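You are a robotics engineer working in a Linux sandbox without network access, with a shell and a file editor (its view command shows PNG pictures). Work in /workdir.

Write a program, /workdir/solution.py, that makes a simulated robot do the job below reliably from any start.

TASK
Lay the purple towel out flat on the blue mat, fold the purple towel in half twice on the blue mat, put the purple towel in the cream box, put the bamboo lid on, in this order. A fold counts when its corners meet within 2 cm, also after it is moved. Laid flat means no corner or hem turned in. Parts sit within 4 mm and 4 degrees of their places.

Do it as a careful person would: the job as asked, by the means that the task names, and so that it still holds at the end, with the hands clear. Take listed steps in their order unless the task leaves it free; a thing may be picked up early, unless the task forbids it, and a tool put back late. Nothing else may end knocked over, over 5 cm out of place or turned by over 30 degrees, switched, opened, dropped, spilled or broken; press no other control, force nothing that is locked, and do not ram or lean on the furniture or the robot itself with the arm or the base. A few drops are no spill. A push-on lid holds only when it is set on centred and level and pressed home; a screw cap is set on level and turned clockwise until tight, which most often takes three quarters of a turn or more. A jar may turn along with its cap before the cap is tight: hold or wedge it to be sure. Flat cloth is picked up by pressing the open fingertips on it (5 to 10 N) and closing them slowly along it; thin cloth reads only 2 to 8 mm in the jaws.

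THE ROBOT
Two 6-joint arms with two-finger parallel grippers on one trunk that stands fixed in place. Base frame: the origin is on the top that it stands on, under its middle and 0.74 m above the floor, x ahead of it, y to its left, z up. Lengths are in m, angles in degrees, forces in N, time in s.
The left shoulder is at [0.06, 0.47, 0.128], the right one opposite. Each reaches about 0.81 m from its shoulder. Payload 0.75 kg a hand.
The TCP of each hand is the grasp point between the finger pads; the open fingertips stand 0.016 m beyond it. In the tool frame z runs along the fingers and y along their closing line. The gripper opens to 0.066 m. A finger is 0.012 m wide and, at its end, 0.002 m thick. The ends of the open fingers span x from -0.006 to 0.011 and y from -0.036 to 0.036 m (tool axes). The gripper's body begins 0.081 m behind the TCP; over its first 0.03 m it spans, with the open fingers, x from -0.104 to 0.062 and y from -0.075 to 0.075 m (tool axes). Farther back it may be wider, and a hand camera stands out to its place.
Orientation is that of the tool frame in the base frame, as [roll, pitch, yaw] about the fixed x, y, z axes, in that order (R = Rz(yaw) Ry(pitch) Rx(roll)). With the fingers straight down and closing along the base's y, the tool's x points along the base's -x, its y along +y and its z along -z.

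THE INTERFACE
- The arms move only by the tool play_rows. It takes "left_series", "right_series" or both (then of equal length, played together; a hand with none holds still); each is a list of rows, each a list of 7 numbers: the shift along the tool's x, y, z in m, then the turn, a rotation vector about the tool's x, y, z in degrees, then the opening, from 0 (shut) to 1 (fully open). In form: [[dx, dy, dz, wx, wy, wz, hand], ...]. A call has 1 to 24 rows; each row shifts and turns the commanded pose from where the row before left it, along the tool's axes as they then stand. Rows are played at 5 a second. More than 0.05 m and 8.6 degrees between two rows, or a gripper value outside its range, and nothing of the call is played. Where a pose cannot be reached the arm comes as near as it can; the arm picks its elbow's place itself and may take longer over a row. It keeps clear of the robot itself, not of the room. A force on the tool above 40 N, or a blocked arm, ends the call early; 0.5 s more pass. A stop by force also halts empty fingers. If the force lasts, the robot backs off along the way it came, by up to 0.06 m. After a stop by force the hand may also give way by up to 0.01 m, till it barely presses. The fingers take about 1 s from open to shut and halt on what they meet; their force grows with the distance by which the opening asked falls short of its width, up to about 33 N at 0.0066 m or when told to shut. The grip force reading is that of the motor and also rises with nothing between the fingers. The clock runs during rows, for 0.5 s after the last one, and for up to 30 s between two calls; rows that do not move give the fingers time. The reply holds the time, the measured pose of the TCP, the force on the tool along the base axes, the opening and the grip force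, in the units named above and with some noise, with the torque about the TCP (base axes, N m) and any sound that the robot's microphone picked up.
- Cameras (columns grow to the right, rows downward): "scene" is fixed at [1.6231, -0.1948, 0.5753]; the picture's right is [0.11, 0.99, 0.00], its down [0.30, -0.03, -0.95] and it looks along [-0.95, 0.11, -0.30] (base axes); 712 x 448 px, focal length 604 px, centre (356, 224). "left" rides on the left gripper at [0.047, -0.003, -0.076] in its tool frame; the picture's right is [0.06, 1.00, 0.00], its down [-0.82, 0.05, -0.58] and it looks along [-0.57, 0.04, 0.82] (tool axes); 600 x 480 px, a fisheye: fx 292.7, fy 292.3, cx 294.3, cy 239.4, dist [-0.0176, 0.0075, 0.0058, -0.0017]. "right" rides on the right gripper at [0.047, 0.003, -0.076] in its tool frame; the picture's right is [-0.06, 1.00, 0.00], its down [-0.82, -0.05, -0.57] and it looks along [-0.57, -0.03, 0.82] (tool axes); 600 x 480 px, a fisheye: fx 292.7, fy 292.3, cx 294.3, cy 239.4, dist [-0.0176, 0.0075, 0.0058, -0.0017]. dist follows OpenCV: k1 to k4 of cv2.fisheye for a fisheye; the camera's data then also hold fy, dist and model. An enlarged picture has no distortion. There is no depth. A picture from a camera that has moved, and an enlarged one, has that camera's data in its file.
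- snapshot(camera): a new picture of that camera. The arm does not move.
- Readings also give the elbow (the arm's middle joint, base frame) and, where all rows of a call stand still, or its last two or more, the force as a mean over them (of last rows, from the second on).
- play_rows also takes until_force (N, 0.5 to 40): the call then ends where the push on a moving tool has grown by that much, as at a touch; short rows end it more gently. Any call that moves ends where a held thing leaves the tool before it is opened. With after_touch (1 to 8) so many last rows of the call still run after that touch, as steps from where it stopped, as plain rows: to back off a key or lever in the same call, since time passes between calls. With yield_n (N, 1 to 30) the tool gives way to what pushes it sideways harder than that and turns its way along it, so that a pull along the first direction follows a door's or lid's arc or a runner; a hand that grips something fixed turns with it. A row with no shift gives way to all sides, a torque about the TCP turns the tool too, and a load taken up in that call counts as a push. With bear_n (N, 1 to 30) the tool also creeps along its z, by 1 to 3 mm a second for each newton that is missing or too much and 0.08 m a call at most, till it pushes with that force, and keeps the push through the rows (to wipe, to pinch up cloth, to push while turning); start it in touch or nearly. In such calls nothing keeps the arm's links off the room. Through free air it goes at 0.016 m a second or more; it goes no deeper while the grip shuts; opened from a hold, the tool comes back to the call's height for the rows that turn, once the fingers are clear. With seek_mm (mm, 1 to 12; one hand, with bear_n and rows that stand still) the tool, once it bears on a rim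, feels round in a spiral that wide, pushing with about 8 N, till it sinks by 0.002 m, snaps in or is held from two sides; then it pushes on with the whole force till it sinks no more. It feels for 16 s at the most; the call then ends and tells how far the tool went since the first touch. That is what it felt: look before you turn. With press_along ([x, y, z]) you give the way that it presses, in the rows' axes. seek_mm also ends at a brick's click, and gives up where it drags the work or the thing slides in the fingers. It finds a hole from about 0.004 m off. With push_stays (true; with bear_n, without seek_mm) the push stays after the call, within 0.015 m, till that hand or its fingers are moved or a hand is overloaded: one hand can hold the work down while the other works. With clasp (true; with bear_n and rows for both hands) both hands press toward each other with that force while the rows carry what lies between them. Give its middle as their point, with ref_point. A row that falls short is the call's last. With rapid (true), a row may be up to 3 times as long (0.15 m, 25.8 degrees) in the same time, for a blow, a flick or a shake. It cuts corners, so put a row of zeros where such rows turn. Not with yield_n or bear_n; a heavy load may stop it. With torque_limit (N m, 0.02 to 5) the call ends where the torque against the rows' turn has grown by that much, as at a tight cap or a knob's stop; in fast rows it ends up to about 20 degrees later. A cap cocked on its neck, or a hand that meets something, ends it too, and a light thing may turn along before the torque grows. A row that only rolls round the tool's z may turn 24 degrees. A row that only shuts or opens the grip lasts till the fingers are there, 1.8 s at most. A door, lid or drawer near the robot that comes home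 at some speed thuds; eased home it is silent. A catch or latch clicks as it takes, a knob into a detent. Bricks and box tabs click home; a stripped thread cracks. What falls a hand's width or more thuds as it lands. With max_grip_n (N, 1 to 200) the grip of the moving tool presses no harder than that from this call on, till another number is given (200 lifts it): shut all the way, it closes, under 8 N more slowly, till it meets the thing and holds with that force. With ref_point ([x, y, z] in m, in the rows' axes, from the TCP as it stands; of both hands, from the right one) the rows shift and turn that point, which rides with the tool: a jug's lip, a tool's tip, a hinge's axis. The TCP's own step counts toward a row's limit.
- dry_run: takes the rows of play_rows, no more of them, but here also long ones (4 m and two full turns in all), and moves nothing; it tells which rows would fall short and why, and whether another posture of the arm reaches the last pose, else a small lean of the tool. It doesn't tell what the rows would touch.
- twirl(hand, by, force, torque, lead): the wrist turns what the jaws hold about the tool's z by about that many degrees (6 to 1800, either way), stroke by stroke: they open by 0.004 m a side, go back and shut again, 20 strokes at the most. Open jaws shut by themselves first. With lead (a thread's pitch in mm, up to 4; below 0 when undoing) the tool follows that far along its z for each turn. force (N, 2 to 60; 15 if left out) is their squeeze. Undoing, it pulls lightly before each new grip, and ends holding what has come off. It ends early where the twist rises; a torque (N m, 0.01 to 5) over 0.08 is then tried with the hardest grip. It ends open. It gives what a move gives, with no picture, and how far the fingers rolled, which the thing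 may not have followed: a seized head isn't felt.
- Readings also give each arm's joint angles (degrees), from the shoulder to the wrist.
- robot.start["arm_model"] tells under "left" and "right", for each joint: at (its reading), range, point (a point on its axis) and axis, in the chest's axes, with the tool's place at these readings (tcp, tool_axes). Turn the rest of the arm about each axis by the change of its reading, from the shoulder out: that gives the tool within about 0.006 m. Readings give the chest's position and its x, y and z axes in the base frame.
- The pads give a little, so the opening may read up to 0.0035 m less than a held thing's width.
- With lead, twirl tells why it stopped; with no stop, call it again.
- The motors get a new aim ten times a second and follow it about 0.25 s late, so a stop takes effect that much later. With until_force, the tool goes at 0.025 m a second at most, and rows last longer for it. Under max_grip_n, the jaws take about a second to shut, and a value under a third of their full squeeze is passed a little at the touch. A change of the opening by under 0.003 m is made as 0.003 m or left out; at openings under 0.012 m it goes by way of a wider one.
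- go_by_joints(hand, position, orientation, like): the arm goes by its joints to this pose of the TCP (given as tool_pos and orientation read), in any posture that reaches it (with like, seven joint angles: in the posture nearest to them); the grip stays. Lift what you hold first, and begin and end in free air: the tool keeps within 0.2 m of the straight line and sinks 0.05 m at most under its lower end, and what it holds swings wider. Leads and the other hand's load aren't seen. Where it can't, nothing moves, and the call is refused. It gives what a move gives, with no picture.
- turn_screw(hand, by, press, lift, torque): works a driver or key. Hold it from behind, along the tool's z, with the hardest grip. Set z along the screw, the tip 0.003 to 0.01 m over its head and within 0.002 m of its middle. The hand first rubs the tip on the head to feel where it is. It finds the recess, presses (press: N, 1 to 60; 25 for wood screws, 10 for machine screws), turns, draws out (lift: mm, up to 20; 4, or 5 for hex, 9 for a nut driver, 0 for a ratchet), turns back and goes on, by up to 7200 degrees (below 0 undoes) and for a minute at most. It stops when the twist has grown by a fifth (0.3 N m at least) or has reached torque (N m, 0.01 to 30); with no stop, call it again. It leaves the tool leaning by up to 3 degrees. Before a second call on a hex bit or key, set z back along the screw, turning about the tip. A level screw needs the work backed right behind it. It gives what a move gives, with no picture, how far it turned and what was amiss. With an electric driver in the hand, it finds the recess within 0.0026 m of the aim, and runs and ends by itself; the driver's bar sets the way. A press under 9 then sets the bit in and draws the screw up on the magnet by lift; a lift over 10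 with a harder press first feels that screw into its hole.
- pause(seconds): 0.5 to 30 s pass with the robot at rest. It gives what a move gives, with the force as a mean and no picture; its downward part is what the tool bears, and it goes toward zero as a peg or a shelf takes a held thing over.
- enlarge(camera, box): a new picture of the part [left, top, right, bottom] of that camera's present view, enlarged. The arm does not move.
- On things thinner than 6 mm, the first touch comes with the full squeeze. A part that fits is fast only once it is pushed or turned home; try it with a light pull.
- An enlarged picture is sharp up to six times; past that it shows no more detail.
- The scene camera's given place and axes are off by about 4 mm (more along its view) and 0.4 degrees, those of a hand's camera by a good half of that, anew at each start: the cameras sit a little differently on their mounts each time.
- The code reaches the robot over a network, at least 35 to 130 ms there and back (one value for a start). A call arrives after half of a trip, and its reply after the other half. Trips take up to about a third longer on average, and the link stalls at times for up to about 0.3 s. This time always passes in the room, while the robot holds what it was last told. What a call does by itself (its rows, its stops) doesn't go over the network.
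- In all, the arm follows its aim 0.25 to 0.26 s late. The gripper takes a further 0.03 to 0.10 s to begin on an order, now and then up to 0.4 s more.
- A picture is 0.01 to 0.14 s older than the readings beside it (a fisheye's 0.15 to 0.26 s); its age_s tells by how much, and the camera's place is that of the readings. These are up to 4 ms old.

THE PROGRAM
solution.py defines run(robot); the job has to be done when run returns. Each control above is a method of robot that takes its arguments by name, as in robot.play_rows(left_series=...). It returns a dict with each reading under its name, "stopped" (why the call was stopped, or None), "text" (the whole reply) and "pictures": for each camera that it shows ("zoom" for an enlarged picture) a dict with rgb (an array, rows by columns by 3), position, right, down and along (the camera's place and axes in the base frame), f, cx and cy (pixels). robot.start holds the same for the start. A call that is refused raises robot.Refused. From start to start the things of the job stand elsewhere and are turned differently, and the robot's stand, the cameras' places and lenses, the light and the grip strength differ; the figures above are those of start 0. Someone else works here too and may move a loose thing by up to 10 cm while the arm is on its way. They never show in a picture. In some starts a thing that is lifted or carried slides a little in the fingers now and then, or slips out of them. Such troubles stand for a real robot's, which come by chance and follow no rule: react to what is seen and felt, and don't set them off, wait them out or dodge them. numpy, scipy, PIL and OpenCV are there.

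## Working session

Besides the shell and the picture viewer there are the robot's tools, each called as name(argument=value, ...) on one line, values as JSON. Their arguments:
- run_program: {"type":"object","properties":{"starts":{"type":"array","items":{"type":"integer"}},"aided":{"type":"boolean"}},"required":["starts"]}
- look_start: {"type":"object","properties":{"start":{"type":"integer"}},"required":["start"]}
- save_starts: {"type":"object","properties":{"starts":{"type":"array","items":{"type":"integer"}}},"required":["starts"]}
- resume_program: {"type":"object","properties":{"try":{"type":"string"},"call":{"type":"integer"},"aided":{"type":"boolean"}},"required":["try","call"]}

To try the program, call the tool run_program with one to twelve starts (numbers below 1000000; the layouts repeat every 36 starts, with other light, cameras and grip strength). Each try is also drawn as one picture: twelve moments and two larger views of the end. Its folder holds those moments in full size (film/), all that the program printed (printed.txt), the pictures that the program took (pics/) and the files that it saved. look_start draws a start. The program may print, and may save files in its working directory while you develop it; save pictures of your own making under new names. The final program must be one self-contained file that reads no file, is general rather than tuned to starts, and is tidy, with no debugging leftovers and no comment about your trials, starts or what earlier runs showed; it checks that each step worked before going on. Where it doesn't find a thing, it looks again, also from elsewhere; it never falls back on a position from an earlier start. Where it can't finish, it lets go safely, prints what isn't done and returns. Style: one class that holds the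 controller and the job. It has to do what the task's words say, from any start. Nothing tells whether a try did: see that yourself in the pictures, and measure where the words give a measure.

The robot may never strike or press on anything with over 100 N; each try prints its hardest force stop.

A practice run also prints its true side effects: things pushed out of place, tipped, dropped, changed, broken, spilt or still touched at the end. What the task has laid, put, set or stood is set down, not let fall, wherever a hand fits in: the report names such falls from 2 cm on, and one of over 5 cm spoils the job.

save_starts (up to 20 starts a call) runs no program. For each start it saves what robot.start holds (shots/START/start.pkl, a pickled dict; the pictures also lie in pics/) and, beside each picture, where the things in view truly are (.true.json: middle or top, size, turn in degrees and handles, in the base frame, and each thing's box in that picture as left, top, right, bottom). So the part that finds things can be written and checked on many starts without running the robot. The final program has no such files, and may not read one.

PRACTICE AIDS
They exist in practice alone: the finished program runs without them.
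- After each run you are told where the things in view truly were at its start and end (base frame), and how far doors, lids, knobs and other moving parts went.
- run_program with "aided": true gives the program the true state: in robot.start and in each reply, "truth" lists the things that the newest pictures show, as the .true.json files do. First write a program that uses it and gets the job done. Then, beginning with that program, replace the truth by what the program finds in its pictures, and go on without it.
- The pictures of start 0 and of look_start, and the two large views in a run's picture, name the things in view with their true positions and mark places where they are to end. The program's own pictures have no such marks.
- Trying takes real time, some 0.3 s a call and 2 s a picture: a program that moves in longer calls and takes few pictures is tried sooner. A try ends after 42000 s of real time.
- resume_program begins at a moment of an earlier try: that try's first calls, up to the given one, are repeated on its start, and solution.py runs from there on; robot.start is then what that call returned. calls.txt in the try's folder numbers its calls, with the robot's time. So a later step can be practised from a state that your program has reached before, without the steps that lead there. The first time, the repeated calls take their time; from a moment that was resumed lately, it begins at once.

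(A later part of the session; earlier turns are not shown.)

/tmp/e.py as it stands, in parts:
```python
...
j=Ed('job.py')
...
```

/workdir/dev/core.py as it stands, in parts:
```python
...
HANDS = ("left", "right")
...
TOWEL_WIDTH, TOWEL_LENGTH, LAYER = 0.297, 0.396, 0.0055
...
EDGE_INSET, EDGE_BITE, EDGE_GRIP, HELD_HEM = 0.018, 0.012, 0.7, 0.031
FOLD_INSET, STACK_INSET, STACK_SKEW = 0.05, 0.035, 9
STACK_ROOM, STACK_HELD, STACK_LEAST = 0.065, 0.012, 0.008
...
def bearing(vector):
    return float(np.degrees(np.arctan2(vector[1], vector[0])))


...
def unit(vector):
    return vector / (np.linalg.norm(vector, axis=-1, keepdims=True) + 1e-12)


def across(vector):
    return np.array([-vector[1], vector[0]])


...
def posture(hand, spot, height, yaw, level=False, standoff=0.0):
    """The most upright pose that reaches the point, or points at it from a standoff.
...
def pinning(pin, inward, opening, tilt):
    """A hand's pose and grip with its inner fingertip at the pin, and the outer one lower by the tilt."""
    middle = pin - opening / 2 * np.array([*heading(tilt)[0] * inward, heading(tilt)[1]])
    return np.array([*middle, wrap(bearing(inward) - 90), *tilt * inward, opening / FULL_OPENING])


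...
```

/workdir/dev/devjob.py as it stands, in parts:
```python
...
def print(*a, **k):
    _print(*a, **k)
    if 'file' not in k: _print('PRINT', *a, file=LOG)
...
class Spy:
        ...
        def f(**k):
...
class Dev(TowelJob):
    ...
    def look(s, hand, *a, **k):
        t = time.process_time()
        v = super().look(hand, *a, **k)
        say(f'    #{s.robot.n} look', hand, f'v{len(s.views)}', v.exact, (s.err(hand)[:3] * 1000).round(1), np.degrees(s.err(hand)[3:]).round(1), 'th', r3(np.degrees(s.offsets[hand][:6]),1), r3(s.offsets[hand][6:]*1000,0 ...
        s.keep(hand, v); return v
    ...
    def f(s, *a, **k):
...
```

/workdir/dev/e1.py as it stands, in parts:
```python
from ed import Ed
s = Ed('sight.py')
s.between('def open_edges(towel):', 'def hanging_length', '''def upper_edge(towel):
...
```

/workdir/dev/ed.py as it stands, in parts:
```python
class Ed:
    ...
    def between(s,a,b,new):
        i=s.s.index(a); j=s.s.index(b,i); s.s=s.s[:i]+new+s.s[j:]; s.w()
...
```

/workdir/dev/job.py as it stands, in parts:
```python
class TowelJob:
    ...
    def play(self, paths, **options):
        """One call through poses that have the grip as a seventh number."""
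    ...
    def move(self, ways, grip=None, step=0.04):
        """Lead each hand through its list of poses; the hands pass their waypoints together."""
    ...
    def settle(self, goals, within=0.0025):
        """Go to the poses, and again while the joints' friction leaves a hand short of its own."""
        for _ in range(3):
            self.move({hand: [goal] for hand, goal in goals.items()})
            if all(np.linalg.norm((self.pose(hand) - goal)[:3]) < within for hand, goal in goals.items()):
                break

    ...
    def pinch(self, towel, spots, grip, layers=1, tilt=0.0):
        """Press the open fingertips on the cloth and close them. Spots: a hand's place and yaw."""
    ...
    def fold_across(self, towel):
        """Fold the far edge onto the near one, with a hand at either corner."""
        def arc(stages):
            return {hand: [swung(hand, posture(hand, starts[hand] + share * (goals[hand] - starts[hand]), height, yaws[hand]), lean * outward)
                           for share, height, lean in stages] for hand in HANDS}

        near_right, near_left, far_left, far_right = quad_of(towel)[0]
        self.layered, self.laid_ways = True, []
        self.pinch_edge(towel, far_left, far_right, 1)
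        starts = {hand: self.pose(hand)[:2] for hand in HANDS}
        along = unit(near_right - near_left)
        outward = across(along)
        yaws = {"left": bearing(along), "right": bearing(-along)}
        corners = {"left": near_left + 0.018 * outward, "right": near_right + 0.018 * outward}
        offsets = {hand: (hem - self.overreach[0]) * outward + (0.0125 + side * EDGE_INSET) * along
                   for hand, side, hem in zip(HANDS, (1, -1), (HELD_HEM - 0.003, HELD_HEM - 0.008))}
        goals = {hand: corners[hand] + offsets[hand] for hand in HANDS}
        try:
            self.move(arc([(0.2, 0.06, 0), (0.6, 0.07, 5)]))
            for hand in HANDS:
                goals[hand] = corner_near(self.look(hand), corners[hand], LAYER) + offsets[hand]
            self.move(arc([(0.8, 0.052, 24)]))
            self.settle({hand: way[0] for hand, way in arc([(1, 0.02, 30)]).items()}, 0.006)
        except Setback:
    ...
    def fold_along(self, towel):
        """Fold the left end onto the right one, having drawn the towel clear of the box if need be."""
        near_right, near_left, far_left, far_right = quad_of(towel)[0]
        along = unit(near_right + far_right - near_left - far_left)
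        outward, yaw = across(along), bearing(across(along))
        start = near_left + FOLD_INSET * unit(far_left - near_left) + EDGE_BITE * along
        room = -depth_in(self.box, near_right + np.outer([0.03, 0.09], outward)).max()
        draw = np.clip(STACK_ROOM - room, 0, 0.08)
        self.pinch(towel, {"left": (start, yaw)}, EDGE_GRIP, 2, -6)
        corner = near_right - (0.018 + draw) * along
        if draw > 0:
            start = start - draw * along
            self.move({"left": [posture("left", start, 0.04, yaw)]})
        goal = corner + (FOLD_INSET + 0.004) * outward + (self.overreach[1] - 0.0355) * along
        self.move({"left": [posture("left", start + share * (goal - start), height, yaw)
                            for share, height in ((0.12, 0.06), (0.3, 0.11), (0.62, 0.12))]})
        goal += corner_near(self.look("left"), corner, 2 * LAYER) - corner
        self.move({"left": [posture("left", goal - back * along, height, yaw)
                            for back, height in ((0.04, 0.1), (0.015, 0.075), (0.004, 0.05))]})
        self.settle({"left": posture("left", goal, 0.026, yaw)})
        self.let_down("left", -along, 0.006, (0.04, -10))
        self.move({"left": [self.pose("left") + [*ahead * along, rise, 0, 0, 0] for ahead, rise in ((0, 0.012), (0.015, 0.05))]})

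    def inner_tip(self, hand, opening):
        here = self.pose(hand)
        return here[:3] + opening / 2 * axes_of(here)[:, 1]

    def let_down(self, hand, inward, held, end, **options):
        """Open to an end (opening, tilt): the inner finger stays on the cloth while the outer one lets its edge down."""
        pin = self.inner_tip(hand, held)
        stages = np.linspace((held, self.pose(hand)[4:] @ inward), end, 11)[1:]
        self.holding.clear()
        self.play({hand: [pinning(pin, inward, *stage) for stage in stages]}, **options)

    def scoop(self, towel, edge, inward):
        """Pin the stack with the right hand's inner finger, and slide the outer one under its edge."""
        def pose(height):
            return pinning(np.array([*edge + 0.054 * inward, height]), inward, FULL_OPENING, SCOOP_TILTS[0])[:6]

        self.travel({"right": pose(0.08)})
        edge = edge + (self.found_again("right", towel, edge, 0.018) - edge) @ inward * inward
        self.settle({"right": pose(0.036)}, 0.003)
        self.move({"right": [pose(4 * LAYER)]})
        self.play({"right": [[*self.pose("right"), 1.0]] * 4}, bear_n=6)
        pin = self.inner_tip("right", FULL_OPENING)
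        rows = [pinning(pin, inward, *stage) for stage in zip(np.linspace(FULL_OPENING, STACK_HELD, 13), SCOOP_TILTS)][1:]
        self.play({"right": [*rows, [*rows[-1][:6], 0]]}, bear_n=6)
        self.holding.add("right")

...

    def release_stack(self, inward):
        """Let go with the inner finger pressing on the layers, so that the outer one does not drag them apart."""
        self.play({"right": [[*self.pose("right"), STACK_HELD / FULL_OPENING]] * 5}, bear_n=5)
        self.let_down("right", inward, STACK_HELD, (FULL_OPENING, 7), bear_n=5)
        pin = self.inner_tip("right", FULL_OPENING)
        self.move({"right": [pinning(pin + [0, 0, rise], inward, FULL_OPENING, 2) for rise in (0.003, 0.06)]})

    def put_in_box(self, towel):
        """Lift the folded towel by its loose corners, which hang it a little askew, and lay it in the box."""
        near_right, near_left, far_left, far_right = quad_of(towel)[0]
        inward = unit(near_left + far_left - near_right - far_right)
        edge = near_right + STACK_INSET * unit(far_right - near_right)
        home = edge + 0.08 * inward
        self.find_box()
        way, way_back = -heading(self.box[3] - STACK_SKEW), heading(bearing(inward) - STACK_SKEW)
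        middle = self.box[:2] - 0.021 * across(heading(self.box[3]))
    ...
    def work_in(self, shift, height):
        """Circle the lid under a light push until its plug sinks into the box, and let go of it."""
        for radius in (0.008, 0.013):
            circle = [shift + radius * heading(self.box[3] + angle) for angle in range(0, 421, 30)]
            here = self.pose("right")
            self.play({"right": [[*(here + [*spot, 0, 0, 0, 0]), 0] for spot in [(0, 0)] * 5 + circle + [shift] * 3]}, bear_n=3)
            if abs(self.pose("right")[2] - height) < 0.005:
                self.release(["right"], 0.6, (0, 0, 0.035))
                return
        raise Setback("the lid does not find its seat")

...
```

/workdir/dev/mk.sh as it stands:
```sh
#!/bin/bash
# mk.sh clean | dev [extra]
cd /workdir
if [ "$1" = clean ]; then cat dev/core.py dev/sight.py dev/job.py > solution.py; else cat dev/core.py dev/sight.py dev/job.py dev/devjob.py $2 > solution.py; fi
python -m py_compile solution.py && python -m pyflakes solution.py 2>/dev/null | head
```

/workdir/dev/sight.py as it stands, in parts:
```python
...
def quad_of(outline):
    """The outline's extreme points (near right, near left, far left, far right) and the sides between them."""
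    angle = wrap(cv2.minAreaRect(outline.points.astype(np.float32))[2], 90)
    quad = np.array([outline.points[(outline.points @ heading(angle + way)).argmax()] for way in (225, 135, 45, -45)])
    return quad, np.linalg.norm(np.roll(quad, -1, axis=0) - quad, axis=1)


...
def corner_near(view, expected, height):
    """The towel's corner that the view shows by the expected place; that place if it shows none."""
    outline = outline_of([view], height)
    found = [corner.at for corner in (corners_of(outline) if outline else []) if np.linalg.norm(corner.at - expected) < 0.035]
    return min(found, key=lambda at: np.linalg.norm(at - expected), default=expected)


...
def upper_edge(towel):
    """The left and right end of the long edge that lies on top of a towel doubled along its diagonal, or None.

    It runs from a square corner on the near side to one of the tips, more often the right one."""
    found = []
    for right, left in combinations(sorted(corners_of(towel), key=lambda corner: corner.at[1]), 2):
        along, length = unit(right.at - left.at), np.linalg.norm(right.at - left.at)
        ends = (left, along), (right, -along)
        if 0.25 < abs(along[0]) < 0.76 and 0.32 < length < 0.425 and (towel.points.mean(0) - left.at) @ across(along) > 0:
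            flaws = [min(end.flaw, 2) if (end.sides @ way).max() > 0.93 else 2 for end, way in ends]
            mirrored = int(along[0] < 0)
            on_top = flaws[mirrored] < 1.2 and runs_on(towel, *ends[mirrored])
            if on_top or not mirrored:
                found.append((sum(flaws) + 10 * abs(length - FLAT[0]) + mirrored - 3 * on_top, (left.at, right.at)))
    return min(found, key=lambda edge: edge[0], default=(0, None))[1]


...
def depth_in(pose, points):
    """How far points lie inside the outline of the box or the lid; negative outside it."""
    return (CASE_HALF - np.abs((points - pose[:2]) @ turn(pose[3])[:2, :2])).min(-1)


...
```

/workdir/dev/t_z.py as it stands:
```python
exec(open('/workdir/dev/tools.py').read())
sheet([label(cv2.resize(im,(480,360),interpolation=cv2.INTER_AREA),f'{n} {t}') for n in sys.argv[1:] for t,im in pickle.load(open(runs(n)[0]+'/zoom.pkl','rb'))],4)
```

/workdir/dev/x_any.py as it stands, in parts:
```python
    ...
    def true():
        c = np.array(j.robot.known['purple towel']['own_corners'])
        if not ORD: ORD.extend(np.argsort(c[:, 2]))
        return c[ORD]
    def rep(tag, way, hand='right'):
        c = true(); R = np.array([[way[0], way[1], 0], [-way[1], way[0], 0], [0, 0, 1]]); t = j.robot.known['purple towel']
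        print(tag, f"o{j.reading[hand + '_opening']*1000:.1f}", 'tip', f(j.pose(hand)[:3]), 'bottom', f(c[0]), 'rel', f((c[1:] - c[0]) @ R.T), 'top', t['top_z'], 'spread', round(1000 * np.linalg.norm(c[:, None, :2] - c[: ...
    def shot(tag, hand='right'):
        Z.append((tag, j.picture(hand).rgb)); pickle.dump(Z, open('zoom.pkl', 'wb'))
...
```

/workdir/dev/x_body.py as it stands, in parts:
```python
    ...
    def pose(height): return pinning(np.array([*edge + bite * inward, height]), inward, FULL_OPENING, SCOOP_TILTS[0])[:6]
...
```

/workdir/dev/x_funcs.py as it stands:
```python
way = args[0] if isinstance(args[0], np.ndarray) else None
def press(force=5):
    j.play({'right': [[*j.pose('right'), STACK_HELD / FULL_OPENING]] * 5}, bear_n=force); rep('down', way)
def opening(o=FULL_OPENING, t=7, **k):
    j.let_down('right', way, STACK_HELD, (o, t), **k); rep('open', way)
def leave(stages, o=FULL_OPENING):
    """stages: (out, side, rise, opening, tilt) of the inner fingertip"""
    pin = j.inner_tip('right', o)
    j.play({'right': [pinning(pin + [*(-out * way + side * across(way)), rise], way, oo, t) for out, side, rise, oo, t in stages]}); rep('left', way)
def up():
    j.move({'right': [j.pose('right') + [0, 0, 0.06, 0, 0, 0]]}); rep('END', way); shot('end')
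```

```bash
cd /workdir/dev; python t_fold.py 059 fold_along | cut -c1-150; python t_fold.py 053 fold_along | cut -c1-150
```

```text
-- 59 40 fold_along 104
105 l[293, 260, 64] o46.1 r[272, -360, 236] o46.1 [[218 -130 18] [240 263 12] [243 280 3] [215 -117 5]]
108 l[296, 263, 23] o46.1 [[218 -130 18] [240 263 12] [243 280 3] [215 -117 5]]
109 l[298, 264, 7] o46.1 [[218 -130 18] [240 263 12] [243 280 3] [215 -117 5]]
110 l[299, 261, 4] o6.5 [[216 -115 19] [253 274 23] [262 274 13] [213 -103 5]]
111 l[293, 269, 36] o4.9 [[216 -106 18] [245 274 59] [252 276 49] [213 -96 5]]
112 l[299, 288, 44] o4.8 [[212 -83 18] [249 295 61] [256 304 47] [210 -74 5]]
113 l[289, 89, 130] o4.8 [[212 -82 18] [239 90 148] [249 103 140] [210 -73 5]]
116 l[266, -43, 52] o4.8 [[212 -83 17] [217 -49 69] [228 -31 65] [210 -73 5]]
117 l[268, -49, 29] o4.8 [[210 -82 14] [221 -61 47] [231 -41 45] [210 -73 5]]
118 l[267, -52, 24] o4.8 [[210 -82 15] [221 -65 42] [232 -44 41] [210 -73 5]]
119 l[265, -69, 18] o39.8 [[209 -83 13] [210 -76 18] [228 -62 34] [209 -73 5]]
120 l[265, -83, 75] o39.6 [[209 -82 10] [208 -76 16] [220 -66 25] [209 -73 4]]
-- 59 41 fold_along 139
140 l[258, 301, 65] o45.9 r[274, -353, 230] o45.9 [[197 -84 19] [204 311 16] [206 322 4] [199 -74 9]]
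143 l[258, 307, 22] o45.9 [[197 -84 19] [204 311 16] [206 322 4] [199 -74 9]]
144 l[258, 306, 9] o45.9 [[197 -84 19] [204 311 16] [206 322 4] [199 -74 9]]
145 l[260, 302, 3] o7.4 [[194 -68 20] [213 313 34] [219 330 14] [197 -59 10]]
146 l[253, 312, 41] o6.2 [[195 -53 20] [204 313 72] [209 336 50] [197 -45 10]]
147 l[260, 98, 126] o6.2 [[195 -53 20] [212 85 154] [219 122 136] [197 -44 10]]
150 l[248, -15, 55] o6.2 [[195 -53 20] [198 -25 81] [208 10 67] [197 -44 10]]
151 l[249, -25, 31] o6.2 [[195 -53 20] [201 -38 58] [208 -1 42] [197 -44 10]]
152 l[248, -22, 25] o6.2 [[194 -52 20] [201 -39 52] [204 0 35] [197 -44 10]]
153 l[243, -38, 17] o40.3 [[189 -52 14] [193 -59 26] [195 -52 36] [192 -44 7]]
154 l[242, -49, 66] o40.3 [[187 -51 9] [189 -60 14] [190 -54 24] [191 -43 3]]
-- 59 42 fold_along 134
135 l[280, 253, 62] o45.8 r[278, -360, 228] o46.0 [[226 -139 21] [224 257 17] [226 270 4] [222 -129 7]]
138 l[276, 258, 26] o45.8 [[226 -139 21] [224 257 17] [226 270 4] [222 -129 7]]
139 l[277, 257, 21] o45.8 [[226 -139 21] [224 257 17] [226 270 4] [222 -129 7]]
140 l[281, 255, 10] o45.8 [[226 -139 21] [224 257 17] [226 270 4] [222 -129 7]]
141 l[283, 251, 5] o7.0 [[222 -123 20] [240 259 42] [247 269 17] [219 -114 7]]
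142 l[273, 265, 38] o5.5 [[223 -105 20] [234 260 80] [234 279 55] [220 -98 7]]
143 l[280, 271, 44] o5.5 [[219 -96 20] [239 265 85] [243 286 61] [216 -88 7]]
144 l[283, 64, 127] o5.5 [[220 -96 20] [237 55 161] [251 82 143] [216 -88 7]]
147 l[273, -54, 50] o5.5 [[220 -96 20] [229 -67 85] [239 -39 70] [216 -88 7]]
148 l[271, -63, 30] o5.5 [[219 -96 20] [226 -78 64] [237 -50 51] [216 -88 7]]
149 l[268, -62, 26] o5.5 [[218 -95 18] [224 -76 60] [234 -49 47] [216 -87 7]]
150 l[266, -78, 16] o39.5 [[214 -95 14] [210 -102 22] [220 -90 33] [215 -88 7]]
151 l[271, -92, 77] o39.5 [[213 -95 9] [206 -102 13] [216 -93 24] [214 -87 3]]
-- 59 43 fold_along 130
131 l[285, 256, 64] o46.0 r[277, -354, 232] o45.9 [[230 -138 18] [229 258 17] [230 270 9] [226 -128 4]]
134 l[284, 261, 24] o46.0 [[230 -138 18] [229 258 17] [230 270 9] [226 -128 4]]
135 l[286, 261, 9] o46.0 [[230 -138 18] [229 258 17] [230 270 9] [226 -128 4]]
136 l[288, 257, 5] o5.9 [[227 -121 18] [253 262 36] [243 260 11] [222 -111 4]]
137 l[279, 267, 40] o4.8 [[225 -107 18] [249 259 75] [234 272 45] [221 -100 4]]
138 l[287, 286, 42] o4.8 [[218 -87 17] [255 276 75] [243 292 43] [214 -79 4]]
139 l[289, 83, 126] o4.8 [[218 -86 18] [251 68 152] [248 92 128] [214 -78 4]]
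142 l[272, -44, 54] o4.8 [[218 -86 18] [232 -61 79] [229 -38 59] [214 -78 4]]
143 l[270, -53, 30] o4.8 [[217 -86 17] [231 -70 55] [228 -46 38] [214 -78 4]]
144 l[268, -50, 23] o4.8 [[214 -83 15] [230 -69 48] [226 -45 34] [213 -77 4]]
145 l[268, -49, 22] o4.8 [[213 -82 15] [230 -68 48] [226 -44 34] [212 -76 4]]
146 l[264, -64, 17] o39.9 [[212 -86 10] [215 -88 30] [216 -76 36] [211 -78 4]]
147 l[268, -78, 79] o39.9 [[212 -86 9] [211 -91 14] [213 -81 25] [211 -78 3]]
-- 53 37 fold_along 121
122 l[260, 328, 62] o45.9 r[285, -351, 232] o46.6 [[207 -60 18] [208 337 16] [208 348 3] [207 -51 3]]
125 l[260, 332, 23] o45.9 [[207 -60 18] [208 337 16] [208 348 3] [207 -51 3]]
126 l[258, 332, 8] o45.9 [[207 -60 18] [208 337 16] [208 348 3] [207 -51 3]]
127 l[261, 330, 4] o7.6 [[203 -41 18] [215 335 36] [223 356 12] [203 -34 3]]
128 l[254, 336, 42] o6.5 [[203 -31 18] [207 335 75] [212 358 48] [204 -24 3]]
129 l[264, 366, 44] o6.5 [[196 3 18] [216 364 74] [224 389 50] [196 11 3]]
130 l[263, 173, 120] o6.5 [[196 4 18] [215 165 150] [226 198 131] [196 12 3]]
133 l[250, 46, 53] o6.5 [[196 4 18] [202 38 83] [212 71 63] [196 12 3]]
134 l[250, 36, 30] o6.5 [[195 4 17] [202 26 60] [211 60 40] [196 12 3]]
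135 l[249, 38, 25] o6.5 [[194 4 15] [202 26 55] [209 61 35] [196 12 3]]
136 l[245, 22, 18] o40.4 [[193 3 12] [197 0 27] [198 9 38] [195 11 3]]
137 l[247, 11, 62] o40.4 [[193 3 9] [195 -2 14] [195 4 27] [195 11 3]]
-- 53 38 fold_along 253
254 l[287, 336, 61] o46.6 r[280, -349, 233] o46.0 [[232 343 11] [220 -51 16] [218 -43 3] [233 355 3]]
257 l[287, 340, 24] o46.6 [[232 343 11] [220 -51 16] [218 -43 3] [233 355 3]]
258 l[286, 340, 7] o46.6 [[232 343 12] [220 -51 16] [218 -43 3] [233 355 3]]
259 l[288, 337, 5] o6.7 [[244 354 23] [217 -35 16] [216 -27 3] [253 364 6]]
260 l[280, 345, 40] o4.8 [[230 352 58] [219 -23 15] [216 -17 3] [243 369 40]]
261 l[289, 361, 43] o4.8 [[239 369 60] [215 -4 15] [213 3 3] [252 386 44]]
262 l[287, 162, 122] o4.8 [[236 158 137] [215 -3 15] [212 3 3] [252 188 126]]
265 l[273, 39, 53] o4.8 [[222 37 67] [214 -3 15] [212 3 3] [241 65 60]]
266 l[275, 28, 31] o4.8 [[224 22 45] [214 -3 14] [212 3 3] [252 54 45]]
267 l[271, 32, 25] o4.8 [[224 16 37] [212 -1 11] [211 6 3] [251 56 41]]
268 l[265, 14, 19] o39.9 [[216 6 18] [207 1 12] [206 7 3] [239 27 44]]
269 l[268, 5, 62] o39.9 [[214 7 17] [206 2 11] [205 8 3] [222 19 32]]
-- 53 39 fold_along 250
251 l[259, 233, 64] o45.9 r[285, -357, 232] o45.9 [[226 -150 3] [206 245 3] [207 234 19] [226 -158 19]]
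254 l[259, 236, 23] o45.9 [[226 -150 3] [206 245 3] [207 234 19] [226 -158 19]]
255 l[261, 236, 9] o45.9 [[226 -150 3] [206 245 3] [207 234 19] [226 -158 19]]
256 l[263, 233, 5] o6.8 [[223 -136 3] [225 256 9] [216 243 29] [223 -144 19]]
257 l[254, 243, 39] o5.0 [[223 -121 3] [214 262 45] [206 239 63] [223 -129 19]]
258 l[261, 262, 44] o5.0 [[218 -100 3] [220 281 50] [212 257 66] [218 -108 19]]
259 l[273, 70, 121] o5.0 [[217 -98 3] [232 89 130] [223 54 137] [217 -106 19]]
262 l[271, -64, 55] o5.0 [[217 -98 3] [239 -41 68] [220 -78 72] [217 -106 19]]
263 l[267, -73, 31] o5.0 [[217 -98 3] [234 -52 46] [216 -89 46] [216 -106 17]]
264 l[266, -70, 25] o5.0 [[217 -97 3] [236 -50 42] [217 -90 40] [215 -105 17]]
265 l[266, -68, 22] o5.0 [[216 -96 3] [239 -47 41] [218 -90 40] [215 -103 18]]
266 l[266, -85, 16] o40.6 [[215 -95 3] [225 -92 35] [213 -103 17] [211 -103 11]]
267 l[270, -97, 75] o40.3 [[214 -94 3] [221 -93 30] [212 -103 16] [210 -102 10]]
```

```bash
cd /workdir/dev; cat >> x_funcs.py <<'EOF'
def fold2(inset=0.05, height=0.026, end=(0.04, -10), lengthwise=0.033, aside=0.004, tilt=-6, grip=EDGE_GRIP, bite=EDGE_BITE):
    towel = args[0]; self = j; W = np.array([0, 1.0])
    near_right, near_left, far_left, far_right = quad_of(towel)[0]
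    c = np.array(j.robot.known['purple towel']['own_corners']); o = np.argsort(c[:, 1]); ORD.extend([*o[:2][np.argsort(c[o[:2], 2])], *o[2:][np.argsort(-c[o[2:], 2])]])
    along = unit(near_right + far_right - near_left - far_left)
    outward, yaw = across(along), bearing(across(along)); W = -along
    start = near_left + inset * unit(far_left - near_left) + bite * along
    room = -depth_in(self.box, near_right + np.outer([0.03, 0.09], outward)).max()
    draw = np.clip(STACK_ROOM - room, 0, 0.08)
    self.pinch(towel, {"left": (start, yaw)}, grip, 2, tilt); print('lifted', f(true()[2:] - j.pose('left')[:3])); shot('lifted', 'left')
    corner = near_right - (0.018 + draw) * along
    if draw > 0:
        start = start - draw * along
        self.move({"left": [posture("left", start, 0.04, yaw)]})
    goal = corner + (inset + aside) * outward - lengthwise * along
    self.move({"left": [posture("left", start + share * (goal - start), h, yaw) for share, h in ((0.12, 0.06), (0.3, 0.11), (0.62, 0.12))]})
    goal += corner_near(self.look("left"), corner, 2 * LAYER) - corner
    self.move({"left": [posture("left", goal - back * along, h, yaw) for back, h in ((0.04, 0.1), (0.015, 0.075), (0.004, 0.05))]})
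    self.settle({"left": posture("left", goal, height, yaw)}); print('down', f(true()[2:] - j.pose('left')[:3])); rep('down', W, 'left'); shot('down', 'left')
    self.let_down("left", -along, 0.006, end); rep('open', W, 'left'); shot('open', 'left')
    self.move({"left": [self.pose("left") + [*ahead * along, rise, 0, 0, 0] for ahead, rise in ((0, 0.012), (0.015, 0.05))]}); rep('END', W, 'left')
    self.move({"left": [self.pose("left") + [0.02, 0.06, 0.1, 0, 0, 0]]}); shot('end', 'left')
EOF
cat > plan.json <<'EOF'
[["059_start40/states/104_fold_along", "fold2(0.05, 0.036, (0.04,0))"],
 ["059_start40/states/104_fold_along", "fold2(0.035)"],
 ["059_start40/states/104_fold_along", "fold2(0.022, 0.036, (0.04,0))"]]
EOF
echo 0 > k.txt; ls ../runs/059_start40/states | grep fold_along
```

```text
104_fold_along.pkl
```

resume_program(try="059_start40", call=104, aided=true)

```text
start 40: the program ran to its end; ended at 167 s after 24 calls; force stops 0; side effects: none; picture: runs/074_start40/film.png
truly, at the start (base frame, m): purple towel middle [0.405, 0.376, 0.025], its own corners [[0.391, 0.3, 0.003], [0.507, 0.388, 0.012], [0.3, 0.451, 0.003], [0.422, 0.284, 0.046]], 21% lying open; blue mat top [0.385, 0.055, 0.0], turned 90.0 degrees; cream box top [0.357, -0.284, 0.005], turned 78.0 degrees; cream box middle [0.357, -0.284, 0.028], turned 78.0 degrees; bamboo lid middle [0.386, -0.536, 0.017], turned 90.0 degrees; mirror pan middle [0.319, 0.25, -0.172], turned 90.0 degrees; lamp cover board middle [0.245, 0.25, -0.187], turned 90.0 degrees; tube lamp body middle [0.245, -0.055, -0.144], turned 90.0 degrees
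truly, at the end (base frame, m): purple towel middle [0.288, 0.014, 0.011], its own corners [[0.207, -0.077, 0.01], [0.211, -0.082, 0.014], [0.218, -0.07, 0.025], [0.208, -0.069, 0.004]], 27% lying open; blue mat top [0.385, 0.055, 0.0], turned 90.0 degrees; cream box top [0.357, -0.284, 0.005], turned 78.0 degrees; cream box middle [0.357, -0.284, 0.028], turned 78.0 degrees; bamboo lid middle [0.386, -0.536, 0.017], turned 90.0 degrees; tube lamp body middle [0.245, -0.055, -0.144], turned 90.0 degrees; plug-in lamp tube middle [0.292, -0.355, -0.177], turned 90.0 degrees; plug-in lamp tube middle [0.292, -0.41, -0.177], turned 90.0 degrees; plug-in lamp tube middle [0.292, -0.3, -0.177], turned 90.0 degrees; plug-in lamp tube middle [0.292, -0.465, -0.177], turned 90.0 degrees; lamp tube board middle [0.245, -0.36, -0.183], turned 90.0 degrees
VARIANT ['059_start40/states/104_fold_along', 'fold2(0.05, 0.036, (0.04,0))']
lifted [[-48 -5 29] [-44 6 13]]
down [[-48 -17 19] [-46 3 11]]
down o4.9 tip [274 -46 37] bottom [208 -69 5] rel [[-9 -2 12] [7 -18 51] [27 -18 43]] top 0.056 spread 40
open o39.8 tip [274 -66 36] bottom [208 -69 4] rel [[-8 0 6] [-13 -4 10] [0 -10 21]] top 0.029 spread 14
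END o39.8 tip [273 -82 73] bottom [208 -69 4] rel [[-8 0 6] [-13 -4 10] [0 -10 21]] top 0.029 spread 14
```

resume_program(try="059_start40", call=104, aided=true)

```text
start 40: the program ran to its end; ended at 167 s after 25 calls; force stops 0; side effects: none; picture: runs/075_start40/film.png
truly, at the start (base frame, m): purple towel middle [0.405, 0.376, 0.025], its own corners [[0.391, 0.3, 0.003], [0.507, 0.388, 0.012], [0.3, 0.451, 0.003], [0.422, 0.284, 0.046]], 21% lying open; blue mat top [0.385, 0.055, 0.0], turned 90.0 degrees; cream box top [0.357, -0.284, 0.005], turned 78.0 degrees; cream box middle [0.357, -0.284, 0.028], turned 78.0 degrees; bamboo lid middle [0.386, -0.536, 0.017], turned 90.0 degrees; mirror pan middle [0.319, 0.25, -0.172], turned 90.0 degrees; lamp cover board middle [0.245, 0.25, -0.187], turned 90.0 degrees; tube lamp body middle [0.245, -0.055, -0.144], turned 90.0 degrees
truly, at the end (base frame, m): purple towel middle [0.284, 0.018, 0.011], its own corners [[0.201, -0.075, 0.011], [0.206, -0.075, 0.017], [0.215, -0.059, 0.021], [0.201, -0.066, 0.005]], 26% lying open; blue mat top [0.385, 0.055, 0.0], turned 90.0 degrees; cream box top [0.357, -0.284, 0.005], turned 78.0 degrees; cream box middle [0.357, -0.284, 0.028], turned 78.0 degrees; bamboo lid middle [0.386, -0.536, 0.017], turned 90.0 degrees; tube lamp body middle [0.245, -0.055, -0.144], turned 90.0 degrees; plug-in lamp tube middle [0.292, -0.355, -0.177], turned 90.0 degrees; plug-in lamp tube middle [0.292, -0.41, -0.177], turned 90.0 degrees; plug-in lamp tube middle [0.292, -0.3, -0.177], turned 90.0 degrees; plug-in lamp tube middle [0.292, -0.465, -0.177], turned 90.0 degrees; lamp tube board middle [0.245, -0.36, -0.183], turned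 90.0 degrees; mirror pan middle [0.319, 0.25, -0.172], turned 90.0 degrees
VARIANT ['059_start40/states/104_fold_along', 'fold2(0.035)']
lifted [[-38 -4 25] [-38 5 6]]
down [[-37 -9 21] [-37 4 5]]
down o4.8 tip [255 -46 26] bottom [205 -70 5] rel [[-8 -1 9] [16 -12 42] [29 -11 26]] top 0.049 spread 38
open o40.5 tip [252 -62 17] bottom [202 -67 6] rel [[-8 -1 8] [-8 -9 15] [11 -14 16]] top 0.027 spread 23
END o40.5 tip [253 -75 73] bottom [201 -66 5] rel [[-9 -1 6] [-9 -6 12] [8 -13 16]] top 0.027 spread 21
```

resume_program(try="059_start40", call=104, aided=true)

```text
start 40: the program ran to its end; ended at 166 s after 24 calls; force stops 0; side effects: none; picture: runs/076_start40/film.png
truly, at the start (base frame, m): purple towel middle [0.405, 0.376, 0.025], its own corners [[0.391, 0.3, 0.003], [0.507, 0.388, 0.012], [0.3, 0.451, 0.003], [0.422, 0.284, 0.046]], 21% lying open; blue mat top [0.385, 0.055, 0.0], turned 90.0 degrees; cream box top [0.357, -0.284, 0.005], turned 78.0 degrees; cream box middle [0.357, -0.284, 0.028], turned 78.0 degrees; bamboo lid middle [0.386, -0.536, 0.017], turned 90.0 degrees; mirror pan middle [0.319, 0.25, -0.172], turned 90.0 degrees; lamp cover board middle [0.245, 0.25, -0.187], turned 90.0 degrees; tube lamp body middle [0.245, -0.055, -0.144], turned 90.0 degrees
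truly, at the end (base frame, m): purple towel middle [0.287, 0.011, 0.012], its own corners [[0.205, -0.086, 0.01], [0.212, -0.083, 0.015], [0.216, -0.071, 0.021], [0.205, -0.076, 0.004]], 27% lying open; blue mat top [0.385, 0.055, 0.0], turned 90.0 degrees; cream box top [0.357, -0.284, 0.005], turned 78.0 degrees; cream box middle [0.357, -0.284, 0.028], turned 78.0 degrees; bamboo lid middle [0.386, -0.536, 0.017], turned 90.0 degrees; tube lamp body middle [0.245, -0.055, -0.144], turned 90.0 degrees; plug-in lamp tube middle [0.292, -0.355, -0.177], turned 90.0 degrees; plug-in lamp tube middle [0.292, -0.41, -0.177], turned 90.0 degrees; plug-in lamp tube middle [0.292, -0.3, -0.177], turned 90.0 degrees; plug-in lamp tube middle [0.292, -0.465, -0.177], turned 90.0 degrees; lamp tube board middle [0.245, -0.36, -0.183], turned 90.0 degrees
VARIANT ['059_start40/states/104_fold_along', 'fold2(0.022, 0.036, (0.04,0))']
lifted [[-27 -1 16] [-26 1 7]]
down [[-28 -4 15] [-26 0 6]]
down o4.8 tip [243 -52 37] bottom [205 -76 5] rel [[-11 -3 12] [21 -9 47] [25 -10 38]] top 0.056 spread 36
open o39.4 tip [244 -72 36] bottom [205 -76 4] rel [[-10 -1 6] [-7 -7 11] [6 -11 17]] top 0.029 spread 19
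END o39.4 tip [242 -89 72] bottom [205 -76 4] rel [[-10 -1 6] [-7 -7 11] [6 -11 17]] top 0.029 spread 19
```

```bash
cd /workdir/dev; python t_z.py 74 75 76
```

```text
(no output)
```

View /workdir/view/a.png

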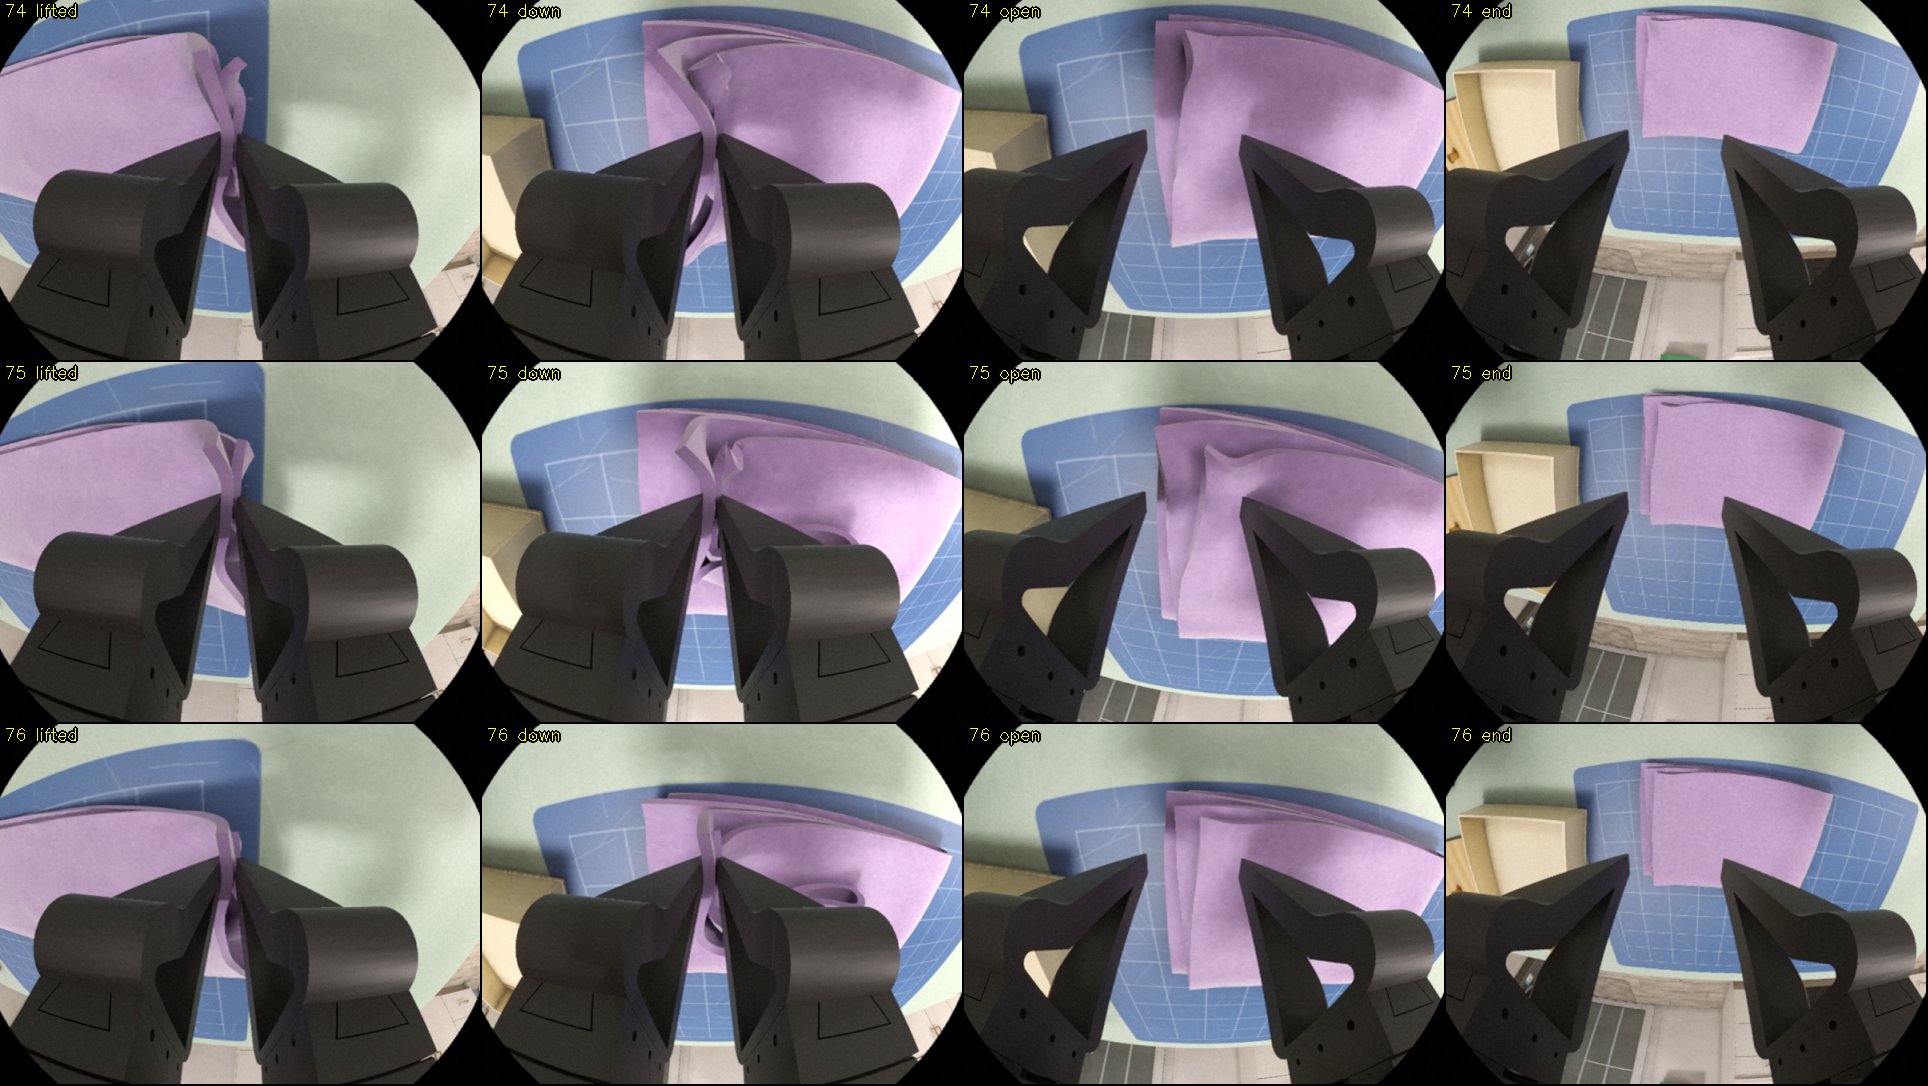

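```bash
cd /workdir/dev; cat ed.py; cat > e7.py <<'EOF'
exec(open('ed.py').read())
e=Ed('job.py')
e.rep('''        offsets = {hand: (hem - self.overreach[0]) * outward + (0.0125 + side * EDGE_INSET) * along
                   for hand, side, hem in zip(HANDS, (1, -1), (HELD_HEM - 0.003, HELD_HEM - 0.008))}''',
'''        offsets = {hand: (HELD_HEM - 0.007 - self.overreach[0]) * outward + (FOLD_SHIFT + side * (EDGE_INSET - 0.001)) * along
                   for hand, side in zip(HANDS, (1, -1))}''')
e.rep('''        """Fold the far edge onto the near one, with a hand at either corner."""''',
'''        """Fold the far edge onto the near one, with a hand at either corner.

        The upper layer is set a little to the right, since the next fold pushes its left end out."""''')
e.rep('''(FOLD_INSET + 0.004) * outward + (self.overreach[1] - 0.0355) * along''','''(FOLD_INSET - 0.003) * outward + (self.overreach[1] - 0.029) * along''')
e.between('''        self.settle({"left": posture("left", goal, 0.026, yaw)})''','''    def inner_tip''','''        self.settle({"left": posture("left", goal, 0.036, yaw)})
        self.let_down("left", -along, 0.006, 0)

''')
e.between('''    def let_down''','''    def scoop''','''    def let_down(self, hand, inward, held, tilt):
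        """Open about the inner fingertip, so that the outer one lets the held edge down, and lift off outward."""
        pin, opening = self.inner_tip(hand, held), held + 0.033
        stages = np.linspace((held, self.pose(hand)[4:] @ inward), (opening, tilt), 11)[1:]
        self.holding.clear()
        self.play({hand: [pinning(pin, inward, *stage) for stage in stages]})
        pin = self.inner_tip(hand, opening)
        self.play({hand: [pinning(pin + [*-out * inward, rise], inward, opening + 0.6 * out, tilt * (1 - 30 * out))
                          for out, rise in ((0.002, 0.004), (0.006, 0.012), (0.012, 0.03), (0.012, 0.06))]})

''')
e.between('''    def release_stack''','''    def put_in_box''','''    def release_stack(self, inward):
        self.let_down("right", inward, STACK_HELD, 13)

''')
e.rep('''            if abs(self.pose("right")[2] - height) < 0.005:''','''            if -0.01 < self.pose("right")[2] - height < 0.005:''')
e=Ed('core.py')
e.rep('FOLD_INSET, STACK_INSET, STACK_SKEW = 0.05, 0.035, 9','FOLD_SHIFT, FOLD_INSET, STACK_INSET, STACK_SKEW = 0.0105, 0.025, 0.035, 9')
e=Ed('sight.py')
e.rep('0.32 < length < 0.425 and (towel','0.28 < length < 0.425 and (towel')
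EOF
python e7.py; diff job.py job_v9.py; diff core.py core_v9.py; diff sight.py sight_v9.py
```

```text
class Ed:
    def __init__(s,p): s.p='/workdir/dev/'+p; s.s=open(s.p).read()
    def rep(s,a,b):
        assert a in s.s, a
        s.s=s.s.replace(a,b); s.w()
    def between(s,a,b,new):
        i=s.s.index(a); j=s.s.index(b,i); s.s=s.s[:i]+new+s.s[j:]; s.w()
    def w(s): open(s.p,'w').write(s.s)
513,515c513
<         """Fold the far edge onto the near one, with a hand at either corner.
< 
<         The upper layer is set a little to the right, since the next fold pushes its left end out."""
---
>         """Fold the far edge onto the near one, with a hand at either corner."""
528,529c526,527
<         offsets = {hand: (HELD_HEM - 0.007 - self.overreach[0]) * outward + (FOLD_SHIFT + side * (EDGE_INSET - 0.001)) * along
<                    for hand, side in zip(HANDS, (1, -1))}
---
>         offsets = {hand: (hem - self.overreach[0]) * outward + (0.0125 + side * EDGE_INSET) * along
>                    for hand, side, hem in zip(HANDS, (1, -1), (HELD_HEM - 0.003, HELD_HEM - 0.008))}
558c556
<         goal = corner + (FOLD_INSET - 0.003) * outward + (self.overreach[1] - 0.029) * along
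---
>         goal = corner + (FOLD_INSET + 0.004) * outward + (self.overreach[1] - 0.0355) * along
564,565c562,564
<         self.settle({"left": posture("left", goal, 0.036, yaw)})
<         self.let_down("left", -along, 0.006, 0)
---
>         self.settle({"left": posture("left", goal, 0.026, yaw)})
>         self.let_down("left", -along, 0.006, (0.04, -10))
>         self.move({"left": [self.pose("left") + [*ahead * along, rise, 0, 0, 0] for ahead, rise in ((0, 0.012), (0.015, 0.05))]})
571,574c570,573
<     def let_down(self, hand, inward, held, tilt):
<         """Open about the inner fingertip, so that the outer one lets the held edge down, and lift off outward."""
<         pin, opening = self.inner_tip(hand, held), held + 0.033
<         stages = np.linspace((held, self.pose(hand)[4:] @ inward), (opening, tilt), 11)[1:]
---
>     def let_down(self, hand, inward, held, end, **options):
>         """Open to an end (opening, tilt): the inner finger stays on the cloth while the outer one lets its edge down."""
>         pin = self.inner_tip(hand, held)
>         stages = np.linspace((held, self.pose(hand)[4:] @ inward), end, 11)[1:]
576,579c575
<         self.play({hand: [pinning(pin, inward, *stage) for stage in stages]})
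<         pin = self.inner_tip(hand, opening)
<         self.play({hand: [pinning(pin + [*-out * inward, rise], inward, opening + 0.6 * out, tilt * (1 - 30 * out))
<                           for out, rise in ((0.002, 0.004), (0.006, 0.012), (0.012, 0.03), (0.012, 0.06))]})
---
>         self.play({hand: [pinning(pin, inward, *stage) for stage in stages]}, **options)
602c598,602
<         self.let_down("right", inward, STACK_HELD, 13)
---
>         """Let go with the inner finger pressing on the layers, so that the outer one does not drag them apart."""
>         self.play({"right": [[*self.pose("right"), STACK_HELD / FULL_OPENING]] * 5}, bear_n=5)
>         self.let_down("right", inward, STACK_HELD, (FULL_OPENING, 7), bear_n=5)
>         pin = self.inner_tip("right", FULL_OPENING)
>         self.move({"right": [pinning(pin + [0, 0, rise], inward, FULL_OPENING, 2) for rise in (0.003, 0.06)]})
713c713
<             if -0.01 < self.pose("right")[2] - height < 0.005:
---
>             if abs(self.pose("right")[2] - height) < 0.005:
32c32
< FOLD_SHIFT, FOLD_INSET, STACK_INSET, STACK_SKEW = 0.0105, 0.025, 0.035, 9
---
> FOLD_INSET, STACK_INSET, STACK_SKEW = 0.05, 0.035, 9
213c213
<         if 0.25 < abs(along[0]) < 0.76 and 0.28 < length < 0.425 and (towel.points.mean(0) - left.at) @ across(along) > 0:
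---
>         if 0.25 < abs(along[0]) < 0.76 and 0.32 < length < 0.425 and (towel.points.mean(0) - left.at) @ across(along) > 0:
```

```bash
cd /workdir; dev/mk.sh dev
```

```text
(no output)
```

run_program(starts=[48,49,50,51], aided=true)

```text
start 48: the program ran to its end; ended at 350 s after 269 calls; force stops 0; side effects: none; picture: runs/077_start48/film.png
truly, at the start (base frame, m): purple towel middle [0.345, 0.416, 0.025], its own corners [[0.339, 0.338, 0.003], [0.447, 0.436, 0.011], [0.229, 0.486, 0.003], [0.366, 0.327, 0.046]], 23% lying open; blue mat top [0.335, 0.105, 0.0], turned 90.0 degrees; cream box top [0.269, -0.245, 0.005], turned 90.0 degrees; cream box middle [0.269, -0.245, 0.028], turned 90.0 degrees; bamboo lid middle [0.334, -0.474, 0.017], turned 90.0 degrees
truly, at the end (base frame, m): purple towel middle [0.269, -0.246, 0.02], its own corners [[0.357, -0.312, 0.013], [0.369, -0.307, 0.014], [0.352, -0.319, 0.024], [0.367, -0.306, 0.009]], 25% lying open; blue mat top [0.335, 0.105, 0.0], turned 90.0 degrees; cream box top [0.269, -0.244, 0.005], turned 90.0 degrees; cream box middle [0.269, -0.244, 0.028], turned 90.0 degrees; bamboo lid middle [0.317, -0.445, 0.017], turned 91.0 degrees
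Trying again: the load slipped out of the fingers.
Trying again: the box or the lid is not in sight.
Trying again: the box or the lid is not in sight.
Trying again: the box or the lid is not in sight.
Trying again: the box or the lid is not in sight.
Trying again: the box or the lid is not in sight.
Stopped: the lid does not go on.
Not done: put the lid on.

start 49: the program ran to its end; ended at 642 s after 427 calls; force stops 0; side effects: tw towel is still touched; picture: runs/077_start49/film.png
truly, at the start (base frame, m): purple towel middle [0.348, 0.484, 0.026], its own corners [[0.354, 0.401, 0.003], [0.447, 0.522, 0.008], [0.267, 0.506, 0.009], [0.381, 0.397, 0.047]], 21% lying open; blue mat top [0.385, 0.155, 0.0], turned 90.0 degrees; cream box top [0.379, -0.181, 0.005], turned 95.0 degrees; cream box middle [0.379, -0.181, 0.028], turned 95.0 degrees; bamboo lid middle [0.394, -0.43, 0.017], turned 88.0 degrees
truly, at the end (base frame, m): purple towel middle [0.277, 0.213, 0.198], its own corners [[0.272, -0.006, 0.291], [0.275, 0.259, 0.012], [0.256, 0.379, 0.23], [0.253, 0.125, 0.182]], 24% lying open; blue mat top [0.385, 0.155, 0.0], turned 90.0 degrees; cream box top [0.379, -0.181, 0.005], turned 95.0 degrees; cream box middle [0.379, -0.181, 0.028], turned 95.0 degrees; bamboo lid middle [0.394, -0.43, 0.017], turned 88.0 degrees; tube lamp body middle [0.245, 0.045, -0.144], turned 90.0 degrees
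Trying again: the load slipped out of the fingers.
While clearing the hands: the load slipped out of the fingers.
Trying again: the towel is not where it was.
Traceback (most recent call last):
  File "solution.py", line 752, in move
    self.play({hand: path[:24] for hand, path in paths.items()})
    ~~~~~~~~~^^^^^^^^^^^^^^^^^^^^^^^^^^^^^^^^^^^^^^^^^^^^^^^^^^^
  File "solution.py", line 723, in play
    self.reading, self.just_moved = self.robot.play_rows(**series, **options), True
                                    ~~~~~~~~~~~~~~~~~~~~^^^^^^^^^^^^^^^^^^^^^
  File "solution.py", line 1403, in f
    if s.t > CAP: raise KeyboardInterrupt('cap')
                  ^^^^^^^^^^^^^^^^^^^^^^^^^^^^^^
KeyboardInterrupt: cap

start 50: the program ran to its end; ended at 640 s after 438 calls; force stops 0; side effects: tw towel is still touched; picture: runs/077_start50/film.png
truly, at the start (base frame, m): purple towel middle [0.354, 0.377, 0.026], its own corners [[0.34, 0.299, 0.003], [0.458, 0.386, 0.01], [0.251, 0.445, 0.003], [0.368, 0.282, 0.04]], 23% lying open; blue mat top [0.385, 0.055, 0.0], turned 90.0 degrees; cream box top [0.372, -0.27, 0.005], turned 91.0 degrees; cream box middle [0.372, -0.27, 0.028], turned 91.0 degrees; bamboo lid middle [0.349, -0.54, 0.017], turned 93.0 degrees; lamp cover board middle [0.245, 0.25, -0.187], turned 90.0 degrees
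truly, at the end (base frame, m): purple towel middle [0.257, 0.281, 0.054], its own corners [[0.275, 0.134, 0.003], [0.191, 0.369, 0.052], [0.278, 0.371, 0.147], [0.306, 0.13, 0.013]], 30% lying open; blue mat top [0.385, 0.055, 0.0], turned 90.0 degrees; cream box top [0.372, -0.27, 0.005], turned 91.0 degrees; cream box middle [0.372, -0.27, 0.028], turned 91.0 degrees; bamboo lid middle [0.349, -0.54, 0.017], turned 93.0 degrees; lamp cover board middle [0.245, 0.25, -0.187], turned 90.0 degrees
Trying again: the folds came apart in the box.
Trying again: the towel is not where it was.
Trying again: the towel is not where it was.
Traceback (most recent call last):
  File "solution.py", line 1428, in picture
    v = super().picture(camera)
  File "solution.py", line 824, in picture
    self.reading, self.just_moved = self.robot.pause(seconds=0.5), False
                                    ~~~~~~~~~~~~~~~~^^^^^^^^^^^^^
  File "solution.py", line 1403, in f
    if s.t > CAP: raise KeyboardInterrupt('cap')
                  ^^^^^^^^^^^^^^^^^^^^^^^^^^^^^^
KeyboardInterrupt: cap

start 51: the program ran to its end; ended at 264 s after 196 calls; force stops 0; side effects: none; picture: runs/077_start51/film.png
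truly, at the start (base frame, m): purple towel middle [0.318, 0.472, 0.026], its own corners [[0.321, 0.391, 0.003], [0.42, 0.501, 0.01], [0.205, 0.516, 0.003], [0.35, 0.383, 0.045]], 23% lying open; blue mat top [0.385, 0.105, 0.0], turned 90.0 degrees; cream box top [0.316, -0.211, 0.005], turned 66.0 degrees; cream box middle [0.316, -0.211, 0.028], turned 66.0 degrees; bamboo lid middle [0.333, -0.477, 0.017], turned 93.0 degrees
truly, at the end (base frame, m): purple towel middle [0.291, -0.233, 0.021], its own corners [[0.352, -0.325, 0.015], [0.356, -0.331, 0.018], [0.34, -0.323, 0.034], [0.339, -0.31, 0.017]], 24% lying open; blue mat top [0.385, 0.105, 0.0], turned 90.0 degrees; cream box top [0.306, -0.241, 0.005], turned 70.0 degrees; cream box middle [0.306, -0.241, 0.028], turned 70.0 degrees; bamboo lid middle [0.308, -0.24, 0.065], turned 70.0 degrees
The job is done.
```

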